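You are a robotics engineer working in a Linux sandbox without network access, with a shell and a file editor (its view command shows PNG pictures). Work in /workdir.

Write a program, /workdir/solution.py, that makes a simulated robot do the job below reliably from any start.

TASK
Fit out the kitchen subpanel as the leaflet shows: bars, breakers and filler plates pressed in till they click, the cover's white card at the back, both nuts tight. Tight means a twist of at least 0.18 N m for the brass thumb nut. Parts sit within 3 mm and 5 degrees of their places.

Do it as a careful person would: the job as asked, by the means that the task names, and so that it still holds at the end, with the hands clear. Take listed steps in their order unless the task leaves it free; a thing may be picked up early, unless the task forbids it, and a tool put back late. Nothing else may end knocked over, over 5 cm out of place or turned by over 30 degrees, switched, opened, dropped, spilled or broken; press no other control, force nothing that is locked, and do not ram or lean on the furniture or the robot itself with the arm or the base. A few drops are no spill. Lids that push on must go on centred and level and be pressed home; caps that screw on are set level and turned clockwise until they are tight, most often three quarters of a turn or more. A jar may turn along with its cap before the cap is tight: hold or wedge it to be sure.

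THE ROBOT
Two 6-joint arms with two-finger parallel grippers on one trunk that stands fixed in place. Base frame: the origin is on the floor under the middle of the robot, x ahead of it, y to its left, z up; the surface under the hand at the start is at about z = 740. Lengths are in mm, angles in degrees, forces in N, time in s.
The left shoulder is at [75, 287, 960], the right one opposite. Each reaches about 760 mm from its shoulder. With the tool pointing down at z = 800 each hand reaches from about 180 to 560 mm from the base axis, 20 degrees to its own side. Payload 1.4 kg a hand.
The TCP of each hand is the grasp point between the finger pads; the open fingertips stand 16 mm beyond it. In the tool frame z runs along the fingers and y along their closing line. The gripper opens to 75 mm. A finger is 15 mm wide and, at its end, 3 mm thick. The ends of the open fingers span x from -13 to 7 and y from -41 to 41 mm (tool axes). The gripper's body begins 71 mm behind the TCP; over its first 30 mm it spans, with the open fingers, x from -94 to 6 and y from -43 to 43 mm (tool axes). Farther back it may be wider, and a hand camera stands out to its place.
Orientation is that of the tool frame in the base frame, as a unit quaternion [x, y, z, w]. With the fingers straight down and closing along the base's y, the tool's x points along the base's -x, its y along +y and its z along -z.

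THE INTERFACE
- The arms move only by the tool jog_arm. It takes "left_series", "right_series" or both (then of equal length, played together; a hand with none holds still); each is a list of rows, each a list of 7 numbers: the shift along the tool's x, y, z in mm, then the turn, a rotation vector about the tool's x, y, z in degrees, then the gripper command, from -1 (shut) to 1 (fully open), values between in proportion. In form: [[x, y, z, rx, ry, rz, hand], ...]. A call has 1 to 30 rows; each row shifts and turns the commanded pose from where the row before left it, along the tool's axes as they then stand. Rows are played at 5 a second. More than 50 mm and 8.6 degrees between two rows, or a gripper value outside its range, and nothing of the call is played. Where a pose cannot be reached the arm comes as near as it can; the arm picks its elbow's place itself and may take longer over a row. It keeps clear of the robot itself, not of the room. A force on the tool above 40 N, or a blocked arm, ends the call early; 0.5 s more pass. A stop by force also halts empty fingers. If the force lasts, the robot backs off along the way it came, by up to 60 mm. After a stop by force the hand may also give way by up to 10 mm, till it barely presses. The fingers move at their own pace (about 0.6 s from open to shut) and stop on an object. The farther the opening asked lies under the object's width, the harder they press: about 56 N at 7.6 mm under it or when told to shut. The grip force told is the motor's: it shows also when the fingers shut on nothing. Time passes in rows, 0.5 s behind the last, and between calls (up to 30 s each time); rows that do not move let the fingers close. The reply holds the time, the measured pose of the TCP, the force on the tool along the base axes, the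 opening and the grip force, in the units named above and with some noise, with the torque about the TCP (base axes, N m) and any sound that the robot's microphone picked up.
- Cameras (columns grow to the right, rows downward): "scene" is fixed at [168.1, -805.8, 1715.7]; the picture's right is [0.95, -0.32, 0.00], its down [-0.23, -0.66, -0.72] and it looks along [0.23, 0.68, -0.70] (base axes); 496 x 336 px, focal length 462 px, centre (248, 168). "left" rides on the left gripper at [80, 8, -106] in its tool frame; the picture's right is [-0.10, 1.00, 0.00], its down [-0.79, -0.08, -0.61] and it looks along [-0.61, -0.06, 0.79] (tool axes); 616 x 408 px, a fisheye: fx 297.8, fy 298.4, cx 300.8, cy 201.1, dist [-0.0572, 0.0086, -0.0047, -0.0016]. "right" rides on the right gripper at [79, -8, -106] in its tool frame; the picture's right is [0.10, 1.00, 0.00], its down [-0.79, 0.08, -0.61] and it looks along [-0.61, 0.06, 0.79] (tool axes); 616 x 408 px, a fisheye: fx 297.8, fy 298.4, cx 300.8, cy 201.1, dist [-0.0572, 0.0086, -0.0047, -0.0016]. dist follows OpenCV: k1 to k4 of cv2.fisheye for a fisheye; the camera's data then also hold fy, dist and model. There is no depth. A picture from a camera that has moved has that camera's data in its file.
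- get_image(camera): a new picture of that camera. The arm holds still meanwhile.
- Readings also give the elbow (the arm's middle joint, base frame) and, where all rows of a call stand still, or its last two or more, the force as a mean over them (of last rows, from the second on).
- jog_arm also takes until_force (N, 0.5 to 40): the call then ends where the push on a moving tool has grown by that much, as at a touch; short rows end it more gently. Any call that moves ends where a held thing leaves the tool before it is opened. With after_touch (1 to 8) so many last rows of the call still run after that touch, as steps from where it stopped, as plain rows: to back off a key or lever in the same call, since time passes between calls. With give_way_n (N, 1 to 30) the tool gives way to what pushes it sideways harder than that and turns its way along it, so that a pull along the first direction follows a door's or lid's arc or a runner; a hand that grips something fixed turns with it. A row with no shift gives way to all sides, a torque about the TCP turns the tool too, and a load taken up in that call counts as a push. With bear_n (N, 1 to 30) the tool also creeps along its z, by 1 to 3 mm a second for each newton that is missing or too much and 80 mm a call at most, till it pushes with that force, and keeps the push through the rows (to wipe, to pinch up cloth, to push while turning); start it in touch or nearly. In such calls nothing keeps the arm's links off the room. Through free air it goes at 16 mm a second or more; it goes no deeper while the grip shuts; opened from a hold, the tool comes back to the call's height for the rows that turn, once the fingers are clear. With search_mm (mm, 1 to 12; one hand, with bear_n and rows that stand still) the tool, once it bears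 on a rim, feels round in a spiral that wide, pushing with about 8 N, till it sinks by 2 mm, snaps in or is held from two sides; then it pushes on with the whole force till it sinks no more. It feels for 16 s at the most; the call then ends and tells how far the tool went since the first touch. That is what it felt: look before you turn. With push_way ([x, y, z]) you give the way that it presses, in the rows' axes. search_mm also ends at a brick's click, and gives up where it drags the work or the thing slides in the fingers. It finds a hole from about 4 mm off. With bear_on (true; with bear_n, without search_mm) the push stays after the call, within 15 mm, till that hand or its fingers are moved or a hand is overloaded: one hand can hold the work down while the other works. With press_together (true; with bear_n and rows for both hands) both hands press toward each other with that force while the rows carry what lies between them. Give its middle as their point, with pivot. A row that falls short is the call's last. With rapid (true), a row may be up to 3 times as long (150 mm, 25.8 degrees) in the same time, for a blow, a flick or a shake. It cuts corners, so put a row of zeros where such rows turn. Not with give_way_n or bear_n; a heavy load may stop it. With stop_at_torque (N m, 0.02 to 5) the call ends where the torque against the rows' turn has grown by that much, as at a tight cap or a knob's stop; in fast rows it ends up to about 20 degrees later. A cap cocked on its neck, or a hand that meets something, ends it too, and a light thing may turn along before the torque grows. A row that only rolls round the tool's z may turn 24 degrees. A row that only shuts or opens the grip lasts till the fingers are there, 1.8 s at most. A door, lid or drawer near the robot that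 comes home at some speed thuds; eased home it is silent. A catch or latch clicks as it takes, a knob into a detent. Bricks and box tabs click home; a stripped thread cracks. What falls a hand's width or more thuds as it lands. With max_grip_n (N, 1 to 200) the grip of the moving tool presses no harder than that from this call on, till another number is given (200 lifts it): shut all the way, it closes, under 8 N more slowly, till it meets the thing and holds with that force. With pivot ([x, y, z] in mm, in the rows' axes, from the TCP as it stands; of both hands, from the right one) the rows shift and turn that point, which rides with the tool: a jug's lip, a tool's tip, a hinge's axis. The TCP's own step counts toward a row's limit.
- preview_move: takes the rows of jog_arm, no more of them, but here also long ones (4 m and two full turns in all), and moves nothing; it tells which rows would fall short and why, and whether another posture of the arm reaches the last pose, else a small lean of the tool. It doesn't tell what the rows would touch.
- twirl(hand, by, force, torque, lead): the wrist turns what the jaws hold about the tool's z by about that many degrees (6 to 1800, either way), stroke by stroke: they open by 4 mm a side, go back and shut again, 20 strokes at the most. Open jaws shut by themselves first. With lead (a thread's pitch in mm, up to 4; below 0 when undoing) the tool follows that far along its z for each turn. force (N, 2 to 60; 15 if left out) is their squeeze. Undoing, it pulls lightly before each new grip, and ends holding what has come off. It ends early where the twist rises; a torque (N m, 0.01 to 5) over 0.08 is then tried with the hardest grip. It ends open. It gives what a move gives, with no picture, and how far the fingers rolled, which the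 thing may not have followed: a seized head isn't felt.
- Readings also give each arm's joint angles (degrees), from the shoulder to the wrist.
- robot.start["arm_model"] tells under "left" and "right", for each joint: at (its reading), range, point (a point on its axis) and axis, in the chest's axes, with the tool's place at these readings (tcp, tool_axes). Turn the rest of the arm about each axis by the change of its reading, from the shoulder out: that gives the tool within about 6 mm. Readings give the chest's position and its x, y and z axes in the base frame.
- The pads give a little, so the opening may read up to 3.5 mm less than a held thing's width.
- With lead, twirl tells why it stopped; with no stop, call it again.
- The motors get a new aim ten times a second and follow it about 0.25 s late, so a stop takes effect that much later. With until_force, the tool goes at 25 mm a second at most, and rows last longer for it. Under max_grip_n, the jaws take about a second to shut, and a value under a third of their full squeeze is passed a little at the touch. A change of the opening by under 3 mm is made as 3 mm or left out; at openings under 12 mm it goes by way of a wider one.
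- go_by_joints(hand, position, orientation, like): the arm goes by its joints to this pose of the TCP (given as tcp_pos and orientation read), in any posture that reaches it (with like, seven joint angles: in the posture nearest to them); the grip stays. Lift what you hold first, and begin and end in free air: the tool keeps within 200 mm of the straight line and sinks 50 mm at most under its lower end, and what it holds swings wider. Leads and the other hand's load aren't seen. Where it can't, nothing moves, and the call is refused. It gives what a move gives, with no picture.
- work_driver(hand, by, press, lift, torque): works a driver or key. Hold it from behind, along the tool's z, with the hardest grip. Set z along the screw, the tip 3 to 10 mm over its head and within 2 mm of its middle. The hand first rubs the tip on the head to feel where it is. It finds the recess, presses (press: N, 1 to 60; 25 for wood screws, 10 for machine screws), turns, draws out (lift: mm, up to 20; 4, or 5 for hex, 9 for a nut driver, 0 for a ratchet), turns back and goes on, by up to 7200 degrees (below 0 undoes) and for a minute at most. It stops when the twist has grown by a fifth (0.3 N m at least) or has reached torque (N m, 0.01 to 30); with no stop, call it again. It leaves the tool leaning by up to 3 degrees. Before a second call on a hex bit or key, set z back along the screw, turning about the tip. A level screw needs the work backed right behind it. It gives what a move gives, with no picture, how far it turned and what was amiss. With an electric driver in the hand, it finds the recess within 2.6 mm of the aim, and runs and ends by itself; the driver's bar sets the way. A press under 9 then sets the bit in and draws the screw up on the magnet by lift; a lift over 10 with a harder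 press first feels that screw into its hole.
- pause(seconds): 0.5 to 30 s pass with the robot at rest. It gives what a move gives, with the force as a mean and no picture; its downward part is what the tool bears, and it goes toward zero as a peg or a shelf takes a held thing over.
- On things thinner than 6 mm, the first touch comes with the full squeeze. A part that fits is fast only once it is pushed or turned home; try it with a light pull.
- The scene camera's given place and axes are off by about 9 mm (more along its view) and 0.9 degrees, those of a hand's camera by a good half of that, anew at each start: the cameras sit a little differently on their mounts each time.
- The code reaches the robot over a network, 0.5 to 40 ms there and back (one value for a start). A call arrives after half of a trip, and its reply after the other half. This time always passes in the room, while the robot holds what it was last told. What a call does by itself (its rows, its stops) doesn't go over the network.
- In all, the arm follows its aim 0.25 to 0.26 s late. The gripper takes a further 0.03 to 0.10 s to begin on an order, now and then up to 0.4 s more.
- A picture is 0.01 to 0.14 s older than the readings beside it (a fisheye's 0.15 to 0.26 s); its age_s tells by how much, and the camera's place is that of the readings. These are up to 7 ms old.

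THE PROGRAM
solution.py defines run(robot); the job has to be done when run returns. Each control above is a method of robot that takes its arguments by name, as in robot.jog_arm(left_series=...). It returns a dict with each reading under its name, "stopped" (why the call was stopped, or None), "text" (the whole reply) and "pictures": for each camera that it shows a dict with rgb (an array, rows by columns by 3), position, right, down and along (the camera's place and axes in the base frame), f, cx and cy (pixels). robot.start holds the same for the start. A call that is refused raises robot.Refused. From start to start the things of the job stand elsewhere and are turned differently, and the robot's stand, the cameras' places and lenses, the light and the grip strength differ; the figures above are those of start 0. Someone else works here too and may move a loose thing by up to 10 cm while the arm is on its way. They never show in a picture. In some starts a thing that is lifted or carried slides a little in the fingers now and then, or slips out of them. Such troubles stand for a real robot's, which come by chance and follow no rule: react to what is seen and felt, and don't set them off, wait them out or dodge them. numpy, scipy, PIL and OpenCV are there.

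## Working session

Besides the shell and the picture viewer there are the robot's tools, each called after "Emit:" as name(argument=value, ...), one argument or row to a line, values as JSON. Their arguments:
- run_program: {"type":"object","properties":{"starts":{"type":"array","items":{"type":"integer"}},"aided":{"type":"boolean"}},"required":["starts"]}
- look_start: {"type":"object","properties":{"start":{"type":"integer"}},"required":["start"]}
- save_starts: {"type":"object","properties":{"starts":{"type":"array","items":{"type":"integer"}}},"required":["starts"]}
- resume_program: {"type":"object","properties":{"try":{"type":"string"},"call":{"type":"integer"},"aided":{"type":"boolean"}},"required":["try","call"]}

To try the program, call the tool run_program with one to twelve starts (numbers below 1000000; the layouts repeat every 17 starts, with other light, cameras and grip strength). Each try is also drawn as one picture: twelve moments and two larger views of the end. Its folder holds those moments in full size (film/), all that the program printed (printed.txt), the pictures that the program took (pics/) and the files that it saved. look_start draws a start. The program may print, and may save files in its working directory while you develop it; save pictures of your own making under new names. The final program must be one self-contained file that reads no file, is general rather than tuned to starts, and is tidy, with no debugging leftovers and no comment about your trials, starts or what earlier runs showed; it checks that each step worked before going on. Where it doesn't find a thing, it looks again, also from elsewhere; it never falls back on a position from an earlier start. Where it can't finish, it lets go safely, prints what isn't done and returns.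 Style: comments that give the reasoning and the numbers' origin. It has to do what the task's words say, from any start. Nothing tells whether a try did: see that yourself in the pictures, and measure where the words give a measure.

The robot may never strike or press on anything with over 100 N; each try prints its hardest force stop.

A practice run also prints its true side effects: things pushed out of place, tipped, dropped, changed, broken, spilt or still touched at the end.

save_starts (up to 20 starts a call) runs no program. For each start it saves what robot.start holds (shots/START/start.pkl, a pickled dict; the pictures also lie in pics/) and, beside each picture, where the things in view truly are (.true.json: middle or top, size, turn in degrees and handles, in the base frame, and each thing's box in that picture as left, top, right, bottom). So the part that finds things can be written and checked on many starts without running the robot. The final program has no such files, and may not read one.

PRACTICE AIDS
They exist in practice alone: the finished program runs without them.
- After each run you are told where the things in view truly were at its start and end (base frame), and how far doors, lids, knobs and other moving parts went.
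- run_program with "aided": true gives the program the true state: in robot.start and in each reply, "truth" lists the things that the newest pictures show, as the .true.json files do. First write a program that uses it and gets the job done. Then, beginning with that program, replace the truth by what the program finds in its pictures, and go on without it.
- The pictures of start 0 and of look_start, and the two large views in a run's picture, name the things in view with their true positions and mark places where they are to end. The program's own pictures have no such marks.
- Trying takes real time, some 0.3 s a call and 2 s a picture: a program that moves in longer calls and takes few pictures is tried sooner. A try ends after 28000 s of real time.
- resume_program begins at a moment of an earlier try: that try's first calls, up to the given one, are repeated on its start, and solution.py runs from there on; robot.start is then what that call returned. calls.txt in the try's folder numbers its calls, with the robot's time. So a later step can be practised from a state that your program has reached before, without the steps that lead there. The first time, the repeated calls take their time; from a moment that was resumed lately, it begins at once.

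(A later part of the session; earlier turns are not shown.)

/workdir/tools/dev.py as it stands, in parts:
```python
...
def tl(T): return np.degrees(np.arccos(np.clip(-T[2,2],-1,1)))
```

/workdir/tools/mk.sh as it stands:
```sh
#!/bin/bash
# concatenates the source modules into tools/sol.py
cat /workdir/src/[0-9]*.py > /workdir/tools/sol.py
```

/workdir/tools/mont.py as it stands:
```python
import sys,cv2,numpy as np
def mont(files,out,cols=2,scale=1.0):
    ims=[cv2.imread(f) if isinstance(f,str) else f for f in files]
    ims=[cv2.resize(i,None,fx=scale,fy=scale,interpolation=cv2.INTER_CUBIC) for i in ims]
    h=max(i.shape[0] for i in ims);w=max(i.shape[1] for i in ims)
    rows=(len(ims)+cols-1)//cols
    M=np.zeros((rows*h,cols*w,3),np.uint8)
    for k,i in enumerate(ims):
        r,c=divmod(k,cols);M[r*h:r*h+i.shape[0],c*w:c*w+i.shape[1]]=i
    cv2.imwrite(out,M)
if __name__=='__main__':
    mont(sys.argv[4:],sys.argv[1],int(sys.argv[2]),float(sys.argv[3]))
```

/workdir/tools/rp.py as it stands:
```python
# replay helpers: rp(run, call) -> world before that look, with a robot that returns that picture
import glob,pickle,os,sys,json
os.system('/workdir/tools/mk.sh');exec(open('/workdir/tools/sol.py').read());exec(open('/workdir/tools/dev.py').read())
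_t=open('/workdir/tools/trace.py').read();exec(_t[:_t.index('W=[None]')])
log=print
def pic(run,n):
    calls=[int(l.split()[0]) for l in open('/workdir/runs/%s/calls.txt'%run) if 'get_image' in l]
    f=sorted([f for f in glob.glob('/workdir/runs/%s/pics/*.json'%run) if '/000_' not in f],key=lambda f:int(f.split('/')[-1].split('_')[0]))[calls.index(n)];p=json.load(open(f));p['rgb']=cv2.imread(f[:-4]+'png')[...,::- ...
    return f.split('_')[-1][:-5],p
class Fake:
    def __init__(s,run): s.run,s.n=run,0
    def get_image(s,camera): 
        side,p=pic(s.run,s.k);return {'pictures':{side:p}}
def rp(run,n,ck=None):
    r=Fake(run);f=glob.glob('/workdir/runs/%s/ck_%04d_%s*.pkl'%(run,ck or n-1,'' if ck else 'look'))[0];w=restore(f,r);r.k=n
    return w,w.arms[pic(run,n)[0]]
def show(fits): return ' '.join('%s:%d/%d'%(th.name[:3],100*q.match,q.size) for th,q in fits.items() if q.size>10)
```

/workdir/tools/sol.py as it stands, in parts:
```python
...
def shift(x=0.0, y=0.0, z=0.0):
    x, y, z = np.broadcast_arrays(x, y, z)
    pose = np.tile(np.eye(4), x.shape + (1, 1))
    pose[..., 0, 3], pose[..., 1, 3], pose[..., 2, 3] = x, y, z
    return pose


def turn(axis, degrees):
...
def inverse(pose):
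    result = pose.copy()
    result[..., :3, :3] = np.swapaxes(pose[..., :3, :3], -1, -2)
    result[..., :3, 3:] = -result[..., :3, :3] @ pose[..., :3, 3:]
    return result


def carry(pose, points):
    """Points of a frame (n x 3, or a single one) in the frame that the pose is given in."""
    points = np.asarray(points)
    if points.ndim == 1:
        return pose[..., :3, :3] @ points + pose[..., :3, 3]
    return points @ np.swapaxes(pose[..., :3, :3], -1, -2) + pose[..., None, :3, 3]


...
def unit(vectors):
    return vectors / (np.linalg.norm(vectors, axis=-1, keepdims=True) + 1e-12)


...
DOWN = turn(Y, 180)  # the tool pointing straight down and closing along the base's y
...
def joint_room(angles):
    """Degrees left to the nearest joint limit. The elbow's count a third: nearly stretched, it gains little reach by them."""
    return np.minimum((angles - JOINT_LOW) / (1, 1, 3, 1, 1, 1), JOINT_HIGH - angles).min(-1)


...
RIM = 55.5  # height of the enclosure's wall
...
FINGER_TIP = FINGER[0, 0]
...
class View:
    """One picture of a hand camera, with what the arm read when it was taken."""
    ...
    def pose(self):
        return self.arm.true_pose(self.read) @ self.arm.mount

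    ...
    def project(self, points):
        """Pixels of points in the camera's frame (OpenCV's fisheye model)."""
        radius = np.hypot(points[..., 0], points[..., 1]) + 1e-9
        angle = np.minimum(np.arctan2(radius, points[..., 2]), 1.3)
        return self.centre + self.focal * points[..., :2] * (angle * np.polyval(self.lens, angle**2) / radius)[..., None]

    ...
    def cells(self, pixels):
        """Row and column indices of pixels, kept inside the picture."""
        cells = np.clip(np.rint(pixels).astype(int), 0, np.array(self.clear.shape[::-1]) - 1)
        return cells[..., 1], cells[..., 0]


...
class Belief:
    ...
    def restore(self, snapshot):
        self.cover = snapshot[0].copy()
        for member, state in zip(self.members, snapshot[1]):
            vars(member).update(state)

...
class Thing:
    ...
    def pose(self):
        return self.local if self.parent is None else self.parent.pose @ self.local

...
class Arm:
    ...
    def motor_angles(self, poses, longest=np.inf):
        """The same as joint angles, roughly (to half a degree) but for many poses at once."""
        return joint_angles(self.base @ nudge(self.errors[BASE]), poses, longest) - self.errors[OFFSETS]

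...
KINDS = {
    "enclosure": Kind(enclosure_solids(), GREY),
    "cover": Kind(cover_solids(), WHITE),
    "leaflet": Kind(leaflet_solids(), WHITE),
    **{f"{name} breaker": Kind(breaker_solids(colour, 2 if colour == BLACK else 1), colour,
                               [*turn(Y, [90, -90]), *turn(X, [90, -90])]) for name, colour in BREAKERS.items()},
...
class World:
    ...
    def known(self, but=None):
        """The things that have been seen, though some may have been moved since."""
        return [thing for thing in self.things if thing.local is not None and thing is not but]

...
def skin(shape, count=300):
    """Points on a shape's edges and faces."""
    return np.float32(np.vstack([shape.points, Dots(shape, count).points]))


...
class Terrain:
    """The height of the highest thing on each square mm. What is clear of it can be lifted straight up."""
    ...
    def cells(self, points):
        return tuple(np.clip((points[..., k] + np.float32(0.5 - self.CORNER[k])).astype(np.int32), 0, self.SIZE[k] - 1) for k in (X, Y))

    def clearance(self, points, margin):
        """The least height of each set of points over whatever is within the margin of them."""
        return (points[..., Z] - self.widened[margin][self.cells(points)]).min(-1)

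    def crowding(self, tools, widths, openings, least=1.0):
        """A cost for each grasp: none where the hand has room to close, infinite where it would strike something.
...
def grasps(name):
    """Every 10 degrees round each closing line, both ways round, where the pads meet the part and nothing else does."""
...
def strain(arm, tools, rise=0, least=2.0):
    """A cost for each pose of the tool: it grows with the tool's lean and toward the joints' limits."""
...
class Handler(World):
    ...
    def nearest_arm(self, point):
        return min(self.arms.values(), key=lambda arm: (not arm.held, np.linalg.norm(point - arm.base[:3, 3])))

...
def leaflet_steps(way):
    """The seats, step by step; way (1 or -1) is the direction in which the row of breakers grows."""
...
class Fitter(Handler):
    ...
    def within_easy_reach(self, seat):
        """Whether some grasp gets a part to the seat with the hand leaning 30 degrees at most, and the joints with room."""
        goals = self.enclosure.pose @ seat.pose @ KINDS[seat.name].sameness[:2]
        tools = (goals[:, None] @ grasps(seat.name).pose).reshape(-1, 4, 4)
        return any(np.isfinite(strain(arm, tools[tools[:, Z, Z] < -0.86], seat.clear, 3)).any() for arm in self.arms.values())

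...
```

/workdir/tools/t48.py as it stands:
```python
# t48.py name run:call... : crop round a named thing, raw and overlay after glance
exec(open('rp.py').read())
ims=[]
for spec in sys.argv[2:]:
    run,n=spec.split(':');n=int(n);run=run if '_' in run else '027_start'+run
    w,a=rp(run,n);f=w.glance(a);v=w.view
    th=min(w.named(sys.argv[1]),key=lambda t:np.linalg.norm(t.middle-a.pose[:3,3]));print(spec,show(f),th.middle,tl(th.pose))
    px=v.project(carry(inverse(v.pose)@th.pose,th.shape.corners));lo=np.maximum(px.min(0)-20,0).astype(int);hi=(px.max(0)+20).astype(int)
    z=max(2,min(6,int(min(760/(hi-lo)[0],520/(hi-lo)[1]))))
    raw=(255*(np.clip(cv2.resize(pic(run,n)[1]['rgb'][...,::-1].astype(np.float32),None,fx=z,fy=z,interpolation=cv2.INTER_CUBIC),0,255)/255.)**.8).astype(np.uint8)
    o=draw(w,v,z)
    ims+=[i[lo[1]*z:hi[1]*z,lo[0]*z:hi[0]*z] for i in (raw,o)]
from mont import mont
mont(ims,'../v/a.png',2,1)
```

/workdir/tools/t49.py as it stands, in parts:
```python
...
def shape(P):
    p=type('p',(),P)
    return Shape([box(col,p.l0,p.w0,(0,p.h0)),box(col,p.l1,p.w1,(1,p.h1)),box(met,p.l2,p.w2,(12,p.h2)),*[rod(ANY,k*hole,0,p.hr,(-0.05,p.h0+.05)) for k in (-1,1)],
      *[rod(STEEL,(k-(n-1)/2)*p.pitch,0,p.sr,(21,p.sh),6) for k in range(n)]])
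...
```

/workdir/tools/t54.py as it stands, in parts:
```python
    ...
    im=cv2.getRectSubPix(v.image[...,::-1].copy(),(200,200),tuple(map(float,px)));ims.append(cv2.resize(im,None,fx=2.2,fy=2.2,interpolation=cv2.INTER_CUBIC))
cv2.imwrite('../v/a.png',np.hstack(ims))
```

```bash
cd /workdir; cat src/45_search.py; cat src/40_vision.py
```

```text
# ---------------------------------------------------------------------------------------------
# Finding a thing anywhere: guess many poses, and keep the one whose colours explain the most
# ---------------------------------------------------------------------------------------------


@functools.cache
class Dots:
    """About so many points on a shape's outside. Small patches of a colour tell the most, so they get more."""

    WAYS = carry(turn(Z, 137.5 * np.arange(200)) @ turn(Y, np.degrees(np.arccos(np.linspace(1, -1, 200)))), (0, 0, 1))

    def __init__(self, shape, count):
        materials, corners, normals = (np.array(column) for column in zip(*shape.faces))
        areas = np.linalg.norm(np.cross(corners[:, 1] - corners[:, 0], corners[:, 2] - corners[:, 0]), axis=1) / 2
        face = np.searchsorted(np.cumsum(areas) / areas.sum(), (np.arange(12000) + 0.5) / 12000)
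        points = np.einsum("nk,nki->ni", np.random.default_rng(0).dirichlet((1, 1, 1), len(face)), corners[face])
        outside = (shape.distance(points + 0.02 * normals[face]) > 0) & (materials[face] != ANY)
        points, normals, materials = points[outside], normals[face[outside]], materials[face[outside]]
        # Of these many, take again and again the one that is farthest from all taken; it stands for those nearest to it.
        density = np.bincount(materials)[materials, None] ** -0.2
        places = np.float32(np.c_[np.c_[points, normals * shape.radius / np.sqrt(count) * 3] * density, 1000 * materials])
        kept, apart, nearest = [], np.full(len(places), np.inf), np.zeros(len(places), int)
        for number in range(count):
            kept.append(apart.argmax())
            squares = np.einsum("ni,ni->n", *[places - places[kept[-1]]] * 2)
            nearest[squares < apart], apart = number, np.minimum(apart, squares)
        share = np.bincount(nearest)
        middles = np.transpose([np.bincount(nearest, column) / share for column in points.T])
        middles -= normals[kept] * np.sum((middles - points[kept]) * normals[kept], 1, keepdims=True)
        self.points, self.normals, self.materials = np.float32(middles), np.float32(normals[kept]), materials[kept]
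        self.areas, self.middle = np.float32(share * areas.sum() / len(face)), shape.middle
        self.open = np.ones((len(self.WAYS), len(kept)), np.float32)  # for a camera 350 mm away in each of the ways
        for row, camera in zip(self.open, shape.middle + 350 * self.WAYS):
            front = np.sum((camera - self.points) * self.normals, 1) > 0
            rays = self.points[front] - camera
            row[front] = shape.cast(camera, unit(rays))[0] > np.linalg.norm(rays, axis=1) - 0.5

    def unhidden(self, cameras):
        """How far each dot is clear of the shape's other parts, for cameras at these places in its frame."""
        weights = np.maximum(np.float32(unit(cameras - self.middle) @ self.WAYS.T) - 0.965, 0)  # ways within 15 degrees
        used = weights.any(0)
        return cv2.gemm(weights[:, used] / weights.sum(1, keepdims=True), self.open[used], 1, None, 0)


class Evidence:
    """What a view shows of a kind of thing, beyond the bare wood and the bodies that are placed already."""

    POOR = -3.5  # all scores below this count alike: the pixel shows something else

    def __init__(self, view, bodies, kind):
        self.view, self.pose = view, view.pose
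        rows, columns = view.clear.shape
        bodies = [Body(body.shape, inverse(self.pose) @ body.pose) for body in bodies] + view.fingers()
        depth, index, material, _ = cast(np.zeros(3), view.grid, bodies)
        material[(index < 0) | (material == PLY)] = WOOD
        depth, material = (cv2.resize(np.float32(values).reshape(rows // 2, -1), (columns, rows), interpolation=cv2.INTER_NEAREST)
                           for values in (depth, material))
        self.depth, self.backdrop = view.clear * depth, np.full((rows, columns), self.POOR, np.float32)
        for stuff in (WOOD, PLY, *np.unique(material[::2, ::2]).astype(int)):
            near = cv2.dilate(np.uint8(material == (WOOD if stuff == PLY else stuff)), np.ones((3, 3), np.uint8)) > 0
            self.backdrop[near] = np.maximum(self.backdrop[near], view.scores[near, stuff])
        if not kind.large:  # patches of its colour that are far larger than the thing are floor or furniture
            window, open_ = [int(4 * kind.shape.radius * view.focal[0] / max(self.pose[Z, 3] - TABLE, 100))] * 2, self.depth > 150
            excess = np.maximum(view.scores[..., kind.key] - self.backdrop, 0) * open_
            self.backdrop += np.minimum(excess, 1.5 * cv2.blur(excess, window) / (cv2.blur(np.float32(open_), window) + 0.05))

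    def gains(self, points, materials):
        """How much better these materials at these points (camera frame) fit than the backdrop; which of them show."""
        rows, columns = self.view.cells(self.view.project(points))
        shown = self.depth[rows, columns] > np.sqrt(np.einsum("...i,...i", points, points)) - 4
        scores = np.maximum(np.float32(self.view.scores[rows, columns, materials]), self.POOR)
        return shown * (scores - self.backdrop[rows, columns]), shown

    def worth(self, poses, dots):
        """For each pose of a shape, the gains summed over the pixels that it covers, and their number."""
        poses = np.float32(inverse(self.pose) @ poses)
        points = carry(poses, dots.points)
        cameras = inverse(poses)[:, :3, 3]
        facing = np.maximum(cameras @ dots.normals.T - np.sum(dots.points * dots.normals, 1), 0)
        pixels = facing * dots.areas * dots.unhidden(cameras) * self.view.focal[0] ** 2
        pixels /= np.einsum("kni,kni->kn", points, points) ** 1.5
        gains, shown = self.gains(points, dots.materials)
        return np.array([(gains * pixels).sum(1), (shown * pixels).sum(1)])


def worth(evidence, poses, dots):
    return sum(piece.worth(poses, dots) for piece in evidence)


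def in_work_area(points):
    """Ahead of the robot's own table, and no farther from it than the leaflet stands."""
    return (points[..., X] > 170) & (points[..., X] < 900) & (np.abs(points[..., Y]) < 850)


def guesses(evidence, kind, floors, count=2000):
    """Poses at rest on one of these floors that put a spot of the kind's key colour on a pixel of that colour."""
    random, dots = np.random.default_rng(0), Dots(kind.shape, 400)
    spots, normals = dots.points[dots.materials == kind.key], dots.normals[dots.materials == kind.key]
    cameras, rays = [], []
    for piece in evidence:
        score = piece.view.scores[..., kind.key]
        rows, columns = np.nonzero((score > -1) & (score > piece.backdrop + 1) & (piece.depth > 0))
        rays.append(piece.view.rays(np.c_[columns, rows]) @ piece.pose[:3, :3].T)
        cameras.append(np.tile(piece.pose[:3, 3], (len(rows), 1)))
    cameras, rays = np.vstack(cameras), np.vstack(rays)
    usable = np.flatnonzero((rays[:, Z] < -0.2) & in_work_area(cameras + rays * (TABLE + 20 - cameras[:, Z:]) / rays[:, Z:]))
    if not len(usable):
        return np.zeros((0, 4, 4))
    pixel, spot, rest = (random.choice(among, 20 * count) for among in (usable, len(spots), len(kind.rests)))
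    cameras, rays, poses = cameras[pixel], rays[pixel], turn(Z, random.uniform(0, 360, 20 * count)) @ kind.rests[rest]
    spots, normals = (np.einsum("nij,nj->ni", poses[:, :3, :3], values[spot]) for values in (spots, normals))
    heights = spots[:, Z] + poses[:, Z, 3] + random.choice(floors, 20 * count)
    points = cameras + rays * ((heights - cameras[:, Z]) / rays[:, Z])[:, None]
    poses[:, :3, 3] = points - spots
    # The spot has to face the camera, and the other views should show its colour at that point too.
    agree = sum(piece.gains(carry(inverse(piece.pose), points), kind.key)[0] for piece in evidence)
    agree = np.where((np.sum(normals * rays, 1) < 0) & in_work_area(points), agree, -np.inf)
    return poses[np.argsort(-agree * random.uniform(0.3, 1, len(agree)))[:count]]


def climb(evidence, shape, pose, cover, dots=400, trials=80, rounds=6):
    """The pose that explains the most, within about this covariance, by sampling ever closer round the best."""
    random, root = np.random.default_rng(0), np.linalg.cholesky(cover)
    centre, scatter = np.zeros(6), np.eye(6)
    for _ in range(rounds):
        steps = centre + random.standard_normal((trials, 6)) @ scatter.T
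        gain, pixels = worth(evidence, pose @ nudge(steps @ root.T, shape.middle), Dots(shape, dots))
        best = steps[np.argsort(0.004 * pixels.mean() * np.sum(steps**2, 1) - gain)[: trials // 7]] - centre
        # Scatter is taken round the old centre, so that it stays wide along the way that it is going.
        centre, scatter = centre + best.mean(0), np.linalg.cholesky(0.8 * best.T @ best / len(best) + 0.2 * scatter @ scatter.T)
    return pose @ nudge(root @ centre, shape.middle)


def ranked(evidence, shape, poses, dots):
    """The poses and their gains, the best first."""
    gains = worth(evidence, np.array(poses), Dots(shape, dots))[0]
    return np.array(poses)[np.argsort(-gains)], -np.sort(-gains)


def unlike(kind, poses, most):
    """Indices of the first so many poses that differ clearly from all before them."""
    left, picked = np.arange(len(poses)), []
    while len(left) and len(picked) < most:
        picked.append(left[0])
        left = left[~kind.alike(poses[left], poses[left[0]])]
    return picked


def nearest_views(evidence, shape, pose, most=6):
    pixels = np.array([piece.worth(pose[None], Dots(shape, 120))[1, 0] for piece in evidence])
    return [evidence[k] for k in np.argsort(-pixels)[: np.clip(np.count_nonzero(pixels), 1, most)]]


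def candidates(evidence, kind, poses):
    """Breed from these poses; gives the few that explain nearly the most, with their gains."""
    random, shape, root = np.random.default_rng(0), kind.shape, np.linalg.cholesky(kind.slack)
    poses = ranked(evidence, shape, poses, 120)[0]
    for scale in (1.2, 1.0, 0.8, 0.6):
        parents = poses[unlike(kind, poses, 16)]
        poses = parents[:, None] @ nudge(random.standard_normal((len(parents), 24, 6)) @ root.T * scale, shape.middle)
        # A box looks much the same after a quarter or half turn, so the best is tried in all such ways.
        poses = ranked(evidence, shape, [*parents, *poses.reshape(-1, 4, 4), *parents[0] @ kind.turns], 120)[0]
    poses, gains = ranked(evidence, shape, poses[unlike(kind, poses, 8)], 400)
    poses = [climb(nearest_views(evidence, shape, pose), shape, pose, kind.slack / 2)
             for pose in poses[gains >= gains[0] - abs(gains[0]) / 3][:5]]
    best = ranked(evidence, shape, poses, 1200)[0][0]
    poses, gains = ranked(evidence, shape, [*poses, *best @ kind.turns], 1200)
    return [(poses[k], gains[k]) for k in unlike(kind, poses, 5) if gains[k] >= gains[0] - abs(gains[0]) / 7]


# ---------------------------------------------------------------------------------------------
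# Pictures
# ---------------------------------------------------------------------------------------------

# A colour is told by ln(red / green), ln(blue / green) and ln(brightness), less the bench top's,
# which takes out the camera's tint and exposure. These are the materials' means, measured so.
COLOURS = np.array([
    [0, 0, 0], [0, 0, -0.05], [-0.04, 0.06, 0.05], [-0.05, 0.17, -1.1], [-0.11, 0.23, -0.28], [-0.09, 0.19, 0.17],
    [-0.06, 0.16, -0.25], [0.4, -0.15, -0.65], [0.12, -0.38, -0.38], [0.75, 0.12, -0.72], [-0.55, -0.23, -0.76],
    [-0.4, 0.66, -0.55], [0.06, -0.9, -0.38],
])
IN_SHADE = np.array([{WHITE: GREY, GREY: BLACK, STEEL: BLACK}.get(stuff, stuff) for stuff in range(len(COLOURS))])
BENCH_COLOUR = np.array([0.13, -0.24, 5.0])  # its usual value, where the estimate starts
GRIPPER_OUTLINE = np.array([(110, 285), (500, 285), (500, 350), (450, 408), (160, 408), (110, 350)])  # in pixels


def colour_features(image):
    logs = np.log(image + 8)
    return np.dstack([logs[..., 0] - logs[..., 1], logs[..., 2] - logs[..., 1], logs.mean(-1)])


def material_scores(features):
    """Per pixel and material, the log likelihood less that of the likeliest material."""
    scores = np.zeros(features.shape[:2] + (len(COLOURS),), np.float32)
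    warm = np.array([0.035, -0.05, -0.2])  # shade is lit by the wood, so it is darker and warmer
    for material in range(WOOD, len(COLOURS)):
        pale = np.append(COLOURS[material, :2] - COLOURS[GREY, :2], 0) * 0.2  # gloss and print wash a colour out
        cover = np.diag([0.03, 0.03, 0.3]) ** 2 + np.outer(warm, warm) + np.outer(pale, pale)
        whiten = np.linalg.inv(np.linalg.cholesky(cover))
        off = cv2.transform(features, np.c_[whiten, -whiten @ COLOURS[material]].astype(np.float32))
        squares = cv2.transform(off * off, np.ones((1, 3), np.float32))
        scores[..., material] = np.log(np.linalg.det(whiten)) - 5 * np.log1p(squares / 7)  # Student's t
    scores[..., 1:] -= scores[..., 1:].max(-1, keepdims=True)
    return np.maximum(scores, -6).astype(np.float16)


class View:
    """One picture of a hand camera, with what the arm read when it was taken."""

    def __init__(self, picture, arm):
        self.arm, self.opening = arm, arm.opening
        axes = Rotation.from_matrix(np.array([picture["right"], picture["down"], picture["along"]]).T).as_matrix()
        self.read = make_pose(axes, picture["position"]) @ inverse(arm.given_mount)
        self.angles = joint_angles(arm.base, self.read)
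        self.focal, self.centre = np.float32([[picture["f"], picture["fy"]], [picture["cx"], picture["cy"]]])
        self.lens = np.float32([*picture["dist"][::-1], 1])
        self.image = cv2.GaussianBlur(picture["rgb"].astype(np.float32), (0, 0), 0.6)
        rows, columns = np.indices(self.image.shape[:2])
        clear = (np.hypot(columns - self.centre[0], rows - self.centre[1]) < 290).astype(np.uint8)  # the image circle
        cv2.fillPoly(clear, [GRIPPER_OUTLINE.astype(np.int32)], 0)
        self.clear = cv2.erode(clear, np.ones((7, 7), np.uint8), borderValue=0) > 0
        features = colour_features(self.image)
        arm.learn_bench_colour(features[self.clear][::7])
        self.scores = material_scores(features - arm.bench_colour.astype(np.float32))

    @property
    def pose(self):
        return self.arm.true_pose(self.read) @ self.arm.mount

    def grid(self):
        """Rays through every other pixel."""
        rows, columns = self.clear.shape
        return np.float32(self.rays(np.mgrid[0.5:columns:2, 0.5:rows:2].T.reshape(-1, 2)))

    def fingers(self):
        """The fingers in the camera's frame."""
        return [Body(shape, inverse(self.arm.mount) @ pose) for shape, pose in finger_poses(self.opening)]

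    def project(self, points):
        """Pixels of points in the camera's frame (OpenCV's fisheye model)."""
        radius = np.hypot(points[..., 0], points[..., 1]) + 1e-9
        angle = np.minimum(np.arctan2(radius, points[..., 2]), 1.3)
        return self.centre + self.focal * points[..., :2] * (angle * np.polyval(self.lens, angle**2) / radius)[..., None]

    def rays(self, pixels):
        flat = (pixels - self.centre) / self.focal
        angle = radius = np.linalg.norm(flat, axis=-1, keepdims=True) + 1e-9
        for _ in range(6):
            angle = np.minimum(radius / np.polyval(self.lens, angle**2), 1.3)
        return np.concatenate([flat / radius * np.sin(angle), np.cos(angle)], -1)

    def cells(self, pixels):
        """Row and column indices of pixels, kept inside the picture."""
        cells = np.clip(np.rint(pixels).astype(int), 0, np.array(self.clear.shape[::-1]) - 1)
        return cells[..., 1], cells[..., 0]


class Edges:
    """The points on a body's edges that a view should show, with the materials on either side.

    The body and the others, which hide it or lie behind it, are given in the camera's frame.
    """

    def __init__(self, view, body, others, most=400):
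        shape, rotation = body.shape, body.pose[:3, :3]
        points = carry(body.pose, shape.points)
        facing = np.einsum("nki,ni->nk", shape.normals @ rotation.T, points) < 0
        smooth = facing.all(1) & (np.einsum("ni,ni->n", *shape.normals.transpose(1, 0, 2)) > 0.6)
        pixels = view.project(points)
        chosen = np.flatnonzero(facing.any(1) & ~smooth & view.clear[view.cells(pixels)])
        chosen = np.random.default_rng(0).permutation(chosen)[: 2 * most]
        points, pixels, depth = points[chosen], pixels[chosen], np.linalg.norm(points[chosen], axis=1)
        run = view.project(points + shape.tangents[chosen] @ rotation.T) - pixels
        across = unit(run[:, ::-1] * (-1, 1))
        # Rays just beside the edge tell whether it shows; those 2 px off, whether another edge blurs it.
        beside = view.rays(pixels + np.array([-2.2, -0.4, 0.4, 2.2])[:, None, None] * across)
        hit, index, material, normal = (
            values.reshape(4, len(chosen), *values.shape[1:])
            for values in cast(np.zeros(3), beside.reshape(-1, 3), [body, *others])
        )
        alike = (material[1:] == material[:-1]) & (index[1:] == index[:-1])
        alike &= (np.sum(normal[1:] * normal[:-1], -1) > 0.6) | (index[1:] < 0)
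        shown = ((index[1:3] == 0) & (np.abs(hit[1:3] - depth) < 4)).any(0) & (hit[1:3].min(0) > depth - 4)
        shown &= ~alike[1] | (np.abs(hit[1] - hit[2]) > 5)
        shown &= np.linalg.norm(run, axis=1) * depth / view.focal[0] > 0.3  # not seen end on
        self.view, self.samples, self.pixels, self.across = view, chosen[shown], pixels[shown], across[shown]
        self.materials, self.depth, points = material[1:3, shown], depth[shown], points[shown]
        self.trust = np.where((alike[0] & alike[2])[shown], 1.0, 0.35)
        self.trust *= np.where(self.materials[0] == self.materials[1], 0.4, 1.0)  # told by shading alone
        self.line = np.unique(shape.ends[self.samples] @ (10000, 1), return_inverse=True)[1]
        # Pixels across the edge for each mm of shift and radian of turn round the body's middle.
        self.pull = np.stack([((view.project(points + 0.01 * axis) - self.pixels) * self.across).sum(1)
                              for axis in rotation.T], 1) / 0.01
        self.jacobian = np.hstack([self.pull, np.cross(shape.points[self.samples] - shape.middle, self.pull)])

    def scan(self, reach):
        """Offsets across the edges, every half pixel, how edge-like (0 to 1) each is, and its exact place."""
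        offsets = np.arange(-reach - 1, reach + 1.1, 0.5)
        line = self.pixels[:, None] + offsets[:, None] * self.across[:, None]
        along = self.across[:, None, ::-1] * (-1, 1)
        colours = sum(cv2.remap(self.view.image, (line + k * along).astype(np.float32), None, cv2.INTER_LINEAR,
                                borderMode=cv2.BORDER_REPLICATE) for k in (-1, 0, 1)) / 3
        slope = np.linalg.norm(colours[:, 2:] - colours[:, :-2], axis=2)
        before, slope, after = slope[:, :-2], slope[:, 1:-1], slope[:, 2:]
        offsets, line = offsets[2:-2], line[:, 2:-2]
        places = offsets + 0.25 * (before - after) / np.minimum(before - 2 * slope + after, -1e-6)
        strength = slope**2 / (slope**2 + 50) * ((slope >= before) & (slope > after))  # grain gives slopes up to 4
        sides = [self.view.cells(line + side * self.across[:, None]) for side in (-2, 2)]

        def fit(materials):
            return sum(np.float32(self.view.scores[(*cells, stuff[:, None])]) for cells, stuff in zip(sides, materials))

        shaded = np.where(self.depth < 220, IN_SHADE[self.materials], self.materials)  # so near, the hand's shadow may fall
        right, wrong = (np.maximum(fit(self.materials[::way]), fit(shaded[::way]) - 0.5) for way in (1, -1))
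        strength *= np.exp(0.17 * right + 0.3 * np.clip(right - wrong, -3, 0))
        return offsets, strength, places


def search_step(jacobian, trust, offsets, strength, cover):
    """The step that lays the most edge points on edges, by sampling ever closer round the best."""
    random = np.random.default_rng(1)
    root, weight = np.linalg.cholesky(cover), trust * min(0.5, 120 / trust.sum())
    pixels, centre, scatter = jacobian @ root, np.zeros(6), 1.4 * np.eye(6)
    for _ in range(7):
        blur = max(0.7, 0.25 * np.sqrt(np.mean(np.sum((pixels @ scatter) ** 2, 1))))
        table = blur_peaks(strength, blur)
        trials = centre + random.standard_normal((500, 6)) @ scatter.T
        trials[0] = centre
        columns = np.clip(np.rint((trials @ pixels.T - offsets[0]) * 2).astype(int), 0, len(offsets) - 1)
        worth = table[np.arange(len(trust)), columns] @ weight - 0.25 * np.sum(trials**2, 1)
        best = trials[np.argsort(-worth)[:20]]
        centre, scatter = best.mean(0), np.linalg.cholesky(1.5 * np.cov(best.T) + 1e-6 * np.eye(6))
    return root @ centre


def blur_peaks(strength, blur):
    """Each peak widened to a tent of its own height, falling to nothing over about 2.5 blurs."""
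    table, fall = strength.copy(), np.exp(-0.35 / blur)
    for k in range(1, table.shape[1]):
        np.maximum(table[:, k], fall * table[:, k - 1], out=table[:, k])
        np.maximum(table[:, -k - 1], fall * table[:, -k], out=table[:, -k - 1])
    return table


class Fit:
    """A body laid onto the edges of a picture, starting from a pose whose error has a known covariance.

    step is the correction in the body's frame; information and pull are the normal equations that
    the picture adds; match is the share of the expected edges that were found, and size their number.
    """

    def __init__(self, view, body, others, cover, sift=None):
        self.step, self.match, self.size = np.zeros(6), 0.0, 0.0
        self.information, self.pull = np.zeros((6, 6)), np.zeros(6)
        stiffness, doubt = np.linalg.inv(cover), cover
        for _ in range(4):
            edges = Edges(view, Body(body.shape, body.pose @ nudge(self.step, body.shape.middle)), others)
            if sift:
                edges.trust *= sift(edges)
            if edges.trust.sum() < 4:
                self.match = self.size = 0.0
                return
            scatter = np.sqrt(np.einsum("ni,ij,nj->n", edges.jacobian, doubt, edges.jacobian))
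            offsets, strength, places = edges.scan(int(np.clip(3 * np.percentile(scatter, 80) + 2, 4, 26)))
            step = np.zeros(6)
            if np.percentile(scatter, 80) > 1.0:
                step = search_step(edges.jacobian, edges.trust, offsets, strength, doubt)
            step = self.refine(edges, strength, places, step, stiffness)
            self.step = step_of(nudge(self.step) @ nudge(step))
            self.edges = edges
            if np.percentile(np.abs(edges.jacobian @ step), 90) < 1.0:
                break
            doubt = np.linalg.inv(stiffness + self.information / 30)
        self.surprise = self.step @ stiffness @ self.step

    def refine(self, edges, strength, places, step, stiffness):
        jacobian, rows = edges.jacobian, np.arange(len(strength))
        # The points of one edge share its error (0.2 px, and 0.2 mm in the model), so an edge counts as two.
        variance = 0.2**2 + (0.2 * edges.view.focal[0] / edges.depth) ** 2
        for width in (1.6, 1.2, 0.9, 0.7, 0.6, 0.6):
            off = places - (jacobian @ step)[:, None]
            nearest = (strength / (1 + (off / width / 1.5) ** 2)).argmax(1)
            found, off = strength[rows, nearest], off[rows, nearest]
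            weight = edges.trust * found / (1 + (off / width) ** 2) ** 2
            weight /= 0.3**2 + variance * np.bincount(edges.line, weight)[edges.line] / 2
            self.information = jacobian.T @ (jacobian * weight[:, None])
            self.pull = jacobian.T @ (weight * off) + self.information @ (self.step + step)
            step = np.linalg.solve(self.information + stiffness, self.pull) - self.step
        self.size = edges.trust.sum()
        self.match = edges.trust @ (found / (1 + (off / 1.2) ** 4)) / self.size
        self.off, self.weight = off, weight
        return step
```

```bash
cd /workdir/tools; python3 t48.py "neutral bar" 029_start15:65 029_start16:67 029_start14:80; grep -n "look" ../runs/029_start14/log.txt | sed -n '8,16p' | cut -c1-150
```

```text
029_start15:65 enc:72/277 lea:79/88 car:69/170 neu:60/116 bla:72/156 red:78/162 gre:72/140 blu:75/129 yel:75/139 red:68/98 blu:77/74 gro:58/35 fil:84/41 fil:79/75 nut:76/37 [396.9  16.6 754.5] 179.7880764860245
029_start16:67 enc:76/209 lea:97/134 car:60/141 cov:84/448 neu:56/107 red:80/109 nut:74/42 [489.6 241.6 761.9] 179.7816102997416
029_start14:80 cov:78/368 enc:90/39 neu:27/106 [409.9 678.6 757.4] 179.9622080650431
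41:    look 56 l d0.9/0.1 enc:92/95 
42:    look 58 l d1.3/0.2  
44:    look 63 l d0.9/0.1 neu:60/104 enc:91/92 hand[-0.1  0.   0.  -0.3 -0.1  0. ]
49:    look 66 l d1.3/0.5 neu:59/114 hand[-0.1 -0.2  0.2  0.5 -0.1 -0.3]
50:    look 68 l d1.0/0.3 neu:59/109 hand[-0.2 -0.6 -0.  -0.1  0.2 -0.5]
52:    look 77 l d0.6/0.1 neu:30/135 
56:    look 80 l d1.2/0.1 enc:90/39 neu:27/106 
60:    look 82 l d1.1/0.5 enc:80/236 
61:    look 84 l d1.1/0.1 enc:86/252 
```

View /workdir/v/a.png

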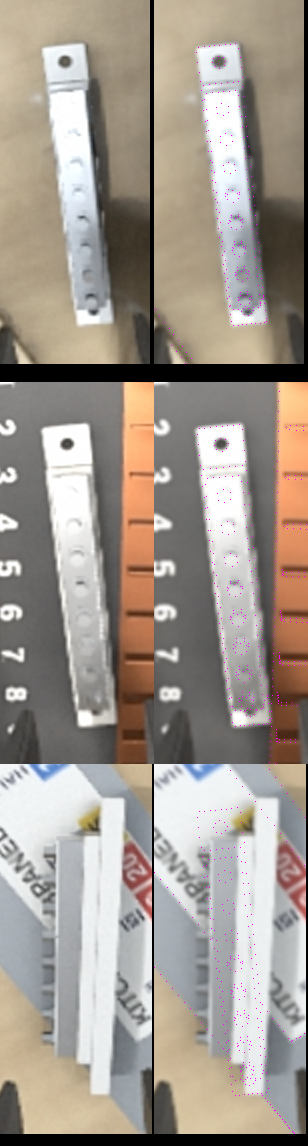

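```bash
cd /workdir/tools; cat t54.py; cat > t55.py <<'E'
# t55.py run ck "(x,y,z)" first last: crops round a point in the pictures of calls first..last
exec(open('rp.py').read())
run=sys.argv[1];w=restore(glob.glob('/workdir/runs/%s/ck_%04d_*'%(run,int(sys.argv[2])))[0],None);p=np.array(eval(sys.argv[3]),float)
calls=[int(l.split()[0]) for l in open('/workdir/runs/%s/calls.txt'%run) if 'get_image' in l];ims=[]
for n in calls:
    if int(sys.argv[4])<=n<=int(sys.argv[5]):
        side,q=pic(run,n);v=View(q,w.arms[side]);c=carry(inverse(v.pose),p);px=v.project(c)
        if c[2]>50 and v.clear[v.cells(px)]:
            x,y=px.astype(int);r=int(90*300/np.linalg.norm(c));im=cv2.copyMakeBorder(q['rgb'][...,::-1],r,r,r,r,0)[y:y+2*r,x:x+2*r]
            im=cv2.resize(im,(330,330),interpolation=cv2.INTER_CUBIC);cv2.putText(im,'%d %s %d'%(n,side[0],np.linalg.norm(c)),(3,14),0,.5,(0,0,255));ims.append(im)
from mont import mont
mont(ims[:12],'../v/a.png',4,1)
E
python3 t55.py 029_start13 119 "(585,-6,763)" 0 60; cat > /tmp/q.py <<'E'
exec(open('rp.py').read())
w=restore('/workdir/runs/029_start13/ck_0119_neutralbar.pkl',None)
print(w.enclosure.middle)
for s in sum(leaflet_steps(1),[]): print(s.name,s.pose[:2,3],w.within_easy_reach(s))
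enclosure, arm = w.enclosure, w.nearest_arm(w.enclosure.middle)
around, terrain = Terrain([other for other in w.known() if other.root is not enclosure]), Terrain(w.known())
outward, foot = unit((enclosure.middle - arm.base[:3, 3])[:2]), carry(enclosure.pose, skin(enclosure.shape))
hooks = turn(Z, [0, 90, 180, 270]) @ shift(14 - enclosure.shape.high[[X, Y, X, Y]], 0, RIM - 25 + FINGER_TIP) @ DOWN
for hook in hooks:
    tools, way = enclosure.pose @ hook @ shift([0, 51]), (enclosure.pose @ hook)[:3, X] * (1, 1, 0)
    print(tools[0,:3,3],way,way[:2]@outward,around.clearance(foot + 45 * way, around.ROOMY),strain(arm, tools),terrain.crowding(tools[:1], np.zeros(1), np.zeros(1)),arm.motor_angles(tools).round())
E
python3 /tmp/q.py
```

```text
exec(open('t16.py').read().split("def hops_for")[0])
k=int(sys.argv[1]);w,V=load(k);ims=[]
P=np.array(eval(sys.argv[2]),float)
sc=[]
for v in V:
    c=carry(inverse(v.pose),P);px=v.project(c)
    if v.clear[v.cells(px)]: sc.append((np.linalg.norm(c),v,px))
for d,v,px in sorted(sc,key=lambda s:s[0])[:4]:
    im=cv2.getRectSubPix(v.image[...,::-1].copy(),(200,200),tuple(map(float,px)));ims.append(cv2.resize(im,None,fx=2.2,fy=2.2,interpolation=cv2.INTER_CUBIC))
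cv2.imwrite('../v/a.png',np.hstack(ims))
[516.5 243.8 774.4]
neutral bar [ 0. 66.] False
ground bar [  0. -66.] True
black breaker [-76.   0.] True
red breaker [-47.5   0. ] True
red breaker [-28.5   0. ] True
yellow breaker [-9.5  0. ] True
blue breaker [28.5  0. ] True
green breaker [47.5  0. ] True
blue breaker [66.5  0. ] True
cover [0. 0.] True
nut [-112.  -80.] True
nut [112.  80.] True
filler [9.5 0. ] True
filler [85.5  0. ] True
[505.3 364.3 784.4] [-0.1  1.  -0. ] -0.21371846810389802 -1.692741675215757 [0. 0.] [0.] [[  2.  53. -17. -31.  -1. -87.]
 [  8.  53. -17. -31.  -1. -93.]]
[425.9 235.4 784.9] [-1.  -0.1  0. ] -0.976892393384335 -27.034770403434322 [0. 0.] [0.] [[ -9.  46.  -3. -38.  -1.  14.]
 [-11.  37.  14. -45.  -1.  15.]]
[527.7 123.3 784.9] [ 0.1 -1.   0. ] 0.2137184681038979 -17.64869894327194 [0.1 inf] [0.] [[-16.  62. -34. -23.  -1. 111.]
 [-22.  70. -50. -16.  -1. 116.]]
[607.1 252.2 784.4] [ 1.   0.1 -0. ] 0.976892393384335 -1.692741675215757 [inf inf] [0.] [[  -7.   72.  -53.  -14.   -1. -169.]
 [  -6.   84.  -76.   -3.   -1. -170.]]
```

View /workdir/v/a.png

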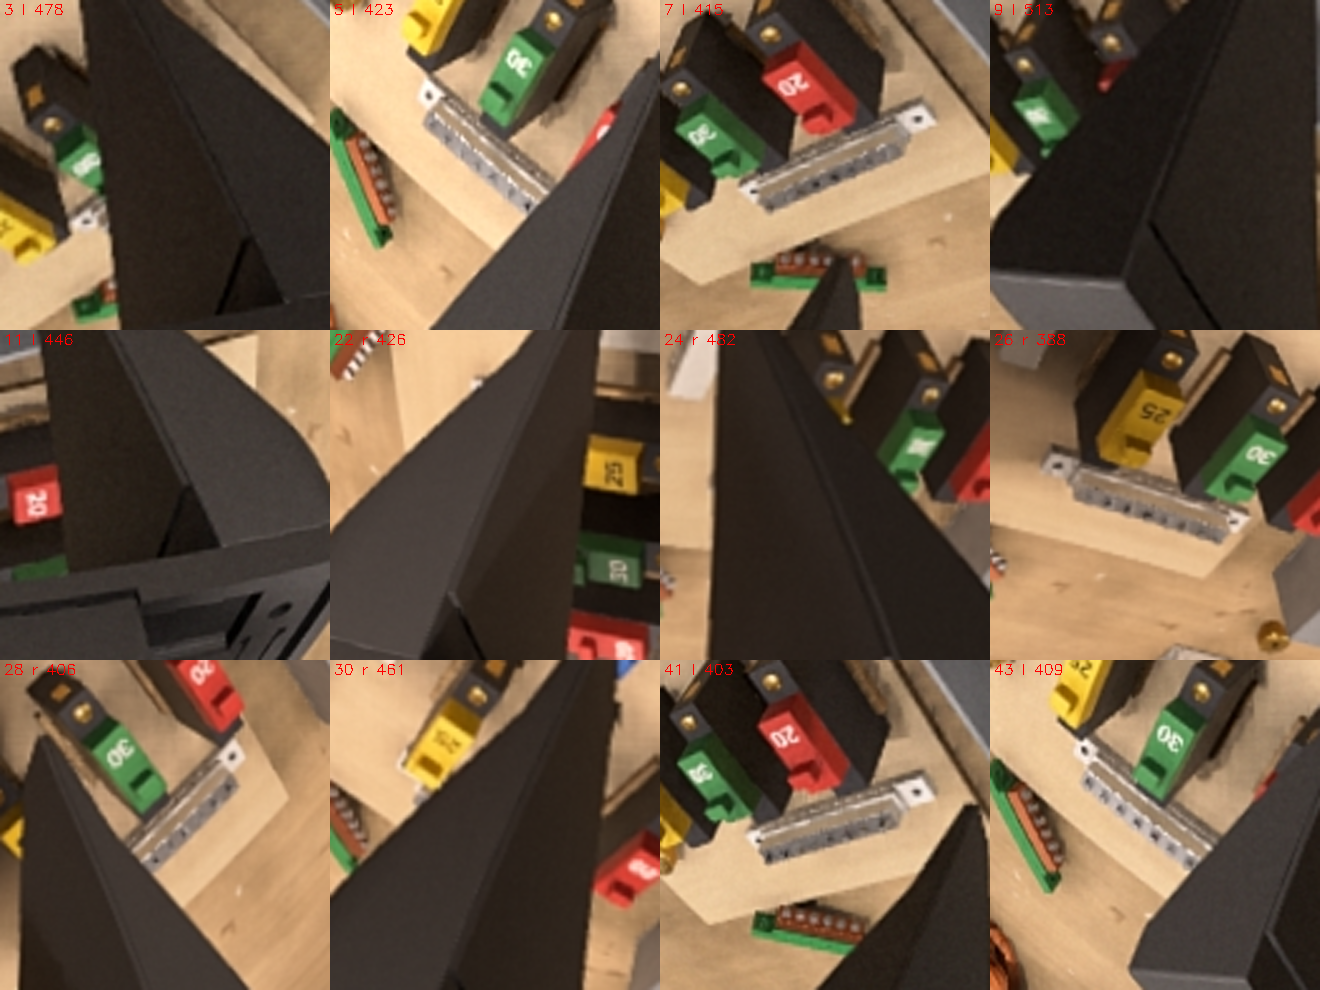

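```bash
cd /workdir/tools; cat > /tmp/q.py <<'E'
exec(open('rp.py').read())
w=restore('/workdir/runs/029_start13/ck_0119_neutralbar.pkl',None)
s=leaflet_steps(1)[0][0];arm=w.arms['left']
print(arm.base,arm.errors)
goals = w.enclosure.pose @ s.pose @ KINDS[s.name].sameness[:2]
G=grasps(s.name);tools = (goals[:, None] @ G.pose).reshape(-1, 4, 4);tools=tools[tools[:,2,2]<-.86]
A=arm.motor_angles(tools);A2=arm.motor_angles(shift(z=s.clear)@tools);r=np.minimum(joint_room(A),joint_room(A2))
for k in np.argsort(-r)[:8]: print(tools[k,:3,3],tl(tools[k]),A[k].round(),A2[k].round(),r[k])
E
python3 /tmp/q.py; cat ../src/60_arm.py | sed -n 1,110p; cat sv.py
```

```text
[[  1.   0.   0.  60.]
 [  0.   1.   0. 300.]
 [  0.   0.   1. 960.]
 [  0.   0.   0.   1.]] [  0.5   0.2  -0.   -4.3   1.    0.3  -0.2  -0.    0.    0.1   0.2  -0.1   0.    0.    0.1   0.4   1.1   0.  -14.6   4.4   1.5  -0.   -0.    0.    1.    1.   -2.1  -0.    0.    0. ]
[585.  219.4 759.1] 30.11619963530146 [  3.  82. -57. -21. -31.  91.] [  3.  79. -58. -17. -31.  91.] 0.7847574550903644
[585.  219.4 759.1] 30.11619963530147 [  3.  82. -57. -21. -31.  91.] [  3.  79. -58. -17. -31.  91.] 0.7847574550903312
[584.8 221.1 762.1] 30.11619963530147 [  4.  81. -57. -20. -31.  91.] [  4.  79. -58. -17. -31.  91.] 0.6776763695133733
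[584.8 221.1 762.1] 30.11619963530146 [  4.  81. -57. -20. -31.  91.] [  4.  79. -58. -17. -31.  91.] 0.6776763695133733
[584.8 221.7 774.5] 30.11619963530146 [  4.  80. -57. -19. -31.  91.] [  4.  78. -59. -15. -31.  91.] 0.31717575076556415
[584.8 221.7 774.5] 30.11619963530147 [  4.  80. -57. -19. -31.  91.] [  4.  78. -59. -15. -31.  91.] 0.31717575076556415
[585.2 217.7 759.9] 20.116438611213983 [  1.  80. -58. -19. -21.  94.] [  1.  78. -60. -15. -21.  94.] 0.04950862698458044
[585.2 217.7 759.9] 20.116438611214 [  1.  80. -58. -19. -21.  94.] [  1.  78. -60. -15. -21.  94.] 0.04950862698458044
# ---------------------------------------------------------------------------------------------
# The arms
# ---------------------------------------------------------------------------------------------

# The motors' readings miss the true joint angles by an offset, by play in the gears and by sag under
# gravity; the arm's base and the hand are a little off too. The sizes of these errors come from
# fitting this model to camera poses seen in pictures, which it then gives to 1 mm and 0.2 degrees.
OFFSETS, LOOSE, SAG, BASE, HAND = (slice(6 * k, 6 * k + 6) for k in range(5))
PLAY = np.array([0.08, 0.07, 0.12, 0.15, 0.15, 0.15])  # degrees
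ARM_DOUBT = np.r_[[0.8, 1.0, 1.0, 2.5, 2.0, 3.5], PLAY, [0, 0.05, 0.15, 0.4, 0.4, 0],
                  [9, 6, 7], np.radians([0.4, 1.0, 0]), [0.7, 0.7, 0.7], np.radians([0.3, 0.3, 0])]
USUAL_SAG = (0, 0, 0.1, 0.6, 0.6, 0)  # degrees for each N m
LINK_MASSES = (0.0, 1.2, 1.0, 0.35, 0.35, 0.7)  # kg, rough: they only scale the sag
LINK_MIDDLES = ((0, 0, 0), (0, 0, 132), (122, 0, 30), (0, 0, 0), (0, 0, 0), (-4, 0, -56))
STIFFNESS = np.array([80, 80, 80, 10, 10, 10])  # of the joints, N m to the radian, measured by pushing on the bench
FULL_GRIP, LIGHT_GRIP = 200, 20  # N; what slips from a hard grip is shot across the bench, so parts are carried lightly


class Setback(Exception):
    """A step did not go as planned. The part is then looked at, and planned for, anew."""


class Arm:
    """One arm: its errors as far as they are known, and its moves, given as true poses of the tool."""

    def __init__(self, robot, side, belief):
        self.robot, self.side, self.belief, self.base = robot, side, belief, arm_base(side)
        s = SIDES[side]  # the camera's place in the tool frame, from the robot's description
        axes = [[-0.0975 * s, -0.787, -0.6093], [0.9952, -0.0777 * s, -0.0592 * s], [-0.0008 * s, -0.612, 0.7908]]
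        self.mount = self.given_mount = make_pose(Rotation.from_matrix(axes).as_matrix(), (79.6, 7.9 * s, -105.7))
        self.bench_colour, self.pictures_taken = BENCH_COLOUR.copy(), 0
        self.held, self.taken_at, self.grip, self.clicked = None, None, 1.0, False
        self.errors, self.angles = np.zeros(len(ARM_DOUBT)), None
        self.errors[SAG] = USUAL_SAG
        belief.join(self, np.diag(ARM_DOUBT**2))
        self.take_reading(robot.start)
        self.aim = self.read  # where the last row was meant to end

    # ----- where it truly is

    def torques(self, frames):
        """Gravity's torque on each joint, N m."""
        weights = [(carry(frame, middle), mass) for frame, middle, mass in zip(frames, LINK_MIDDLES, LINK_MASSES)]
        return np.array([
            sum(np.cross(point - frame[:3, 3], (0, 0, -9.81e-3 * mass)) for point, mass in weights[k:]) @ frame[:3, axis]
            for k, (frame, axis) in enumerate(zip(frames, JOINT_AXES))])

    def true_pose(self, read):
        angles, errors = joint_angles(self.base, read), self.errors
        sag = errors[SAG] * self.torques(joint_frames(self.base, angles))
        angles = angles + errors[OFFSETS] + errors[LOOSE] + sag
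        return tool_pose(self.base @ nudge(errors[BASE]), angles) @ nudge(errors[HAND])

    @property
    def pose(self):
        if self.known_pose is None:
            self.known_pose = self.true_pose(self.read)
        return self.known_pose

    def correct(self, step):
        self.errors = self.errors + step
        self.known_pose = None

    def twist_rows(self, about):
        frames = joint_frames(self.base, self.angles + self.errors[OFFSETS])
        joints = np.radians([twist_map(frame, about)[:, 3 + axis] for frame, axis in zip(frames, JOINT_AXES)]).T
        return self.belief.rows(self, np.hstack([
            joints, joints, joints * self.torques(frames), twist_map(self.base, about), twist_map(self.pose, about)]))

    def take_reading(self, reply):
        self.opening = reply[self.side + "_grip_width"]
        self.stand_at(make_pose(Rotation.from_quat(reply[self.side + "_orientation"]).as_matrix(), reply[self.side + "_tcp_pos"]))

    def stand_at(self, read):
        """The play of each joint that has moved is drawn anew, and the model drifts a little."""
        angles = joint_angles(self.base, read)
        moved = np.abs(angles - (angles if self.angles is None else self.angles))
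        keep, noise = np.ones(len(self.errors)), np.zeros(len(self.errors))
        keep[LOOSE] = np.exp(-moved / 2)
        noise[LOOSE], noise[OFFSETS] = PLAY**2 * (1 - keep[LOOSE] ** 2), 0.005**2 * moved
        self.belief.redefine(self, self.belief.rows(self, np.diag(keep)), np.diag(noise))
        self.errors, self.read, self.angles, self.known_pose = self.errors * keep, read, angles, None

    def doubt_more(self):
        self.belief.loosen(self, np.diag(np.isin(np.arange(len(self.errors)), np.r_[LOOSE]) * 0.5**2))

    def recall(self, read):
        """Think the arm back to an earlier reading, or forward to the present one."""
        if gap(self.read, read)[0] > 0.5:
            self.stand_at(read)

    def reading_for(self, pose):
        """What the motors have to read for the tool to be truly at this pose."""
        read = within_reach(self.base, pose @ inverse(self.pose) @ self.read)
        for _ in range(3):
            read = within_reach(self.base, read @ inverse(self.true_pose(read)) @ pose)
        return read

    def motor_angles(self, poses, longest=np.inf):
        """The same as joint angles, roughly (to half a degree) but for many poses at once."""
        return joint_angles(self.base @ nudge(self.errors[BASE]), poses, longest) - self.errors[OFFSETS]

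    def rough_poses(self, angles):
        """The inverse of motor_angles."""
        return tool_pose(self.base @ nudge(self.errors[BASE]), angles + self.errors[OFFSETS])

    def drawn_in(self, pose):
        """The pose, brought so near that the elbow is bent by 25 degrees: a straighter one crawls and sways."""
        return self.rough_poses(self.motor_angles(pose, 504))

import glob,pickle,os,sys
os.system('/workdir/tools/mk.sh');exec(open('/workdir/tools/sol.py').read());exec(open('/workdir/tools/dev.py').read())
log=print
from base import truth
class Fake:
    def __init__(s,st): s.start=st
def load(k):
    st,out=pickle.load(open(glob.glob('/workdir/runs/01[78]_start%d/survey.pkl'%(102+k))[0],'rb'))
    w=World(Fake(st));V=[]
    for side,p,op,sl in out:
        a=w.arms[side];a.opening=op;V.append(View(p,a))
    return w,V
def ortho(v,z=740,x0=100,x1=1100,y0=-700,y1=1100,s=2.5):
    xs,ys=np.meshgrid(np.arange(x1,x0,-s),np.arange(y1,y0,-s),indexing='ij');P=np.stack([xs,ys,xs*0+z],-1).reshape(-1,3)
    c=carry(inverse(v.pose),P);px=v.project(c);ok=v.clear[v.cells(px)]
    return v.image[v.cells(px)].reshape(*xs.shape,3),(ok/np.linalg.norm(c,axis=1)).reshape(xs.shape)
```

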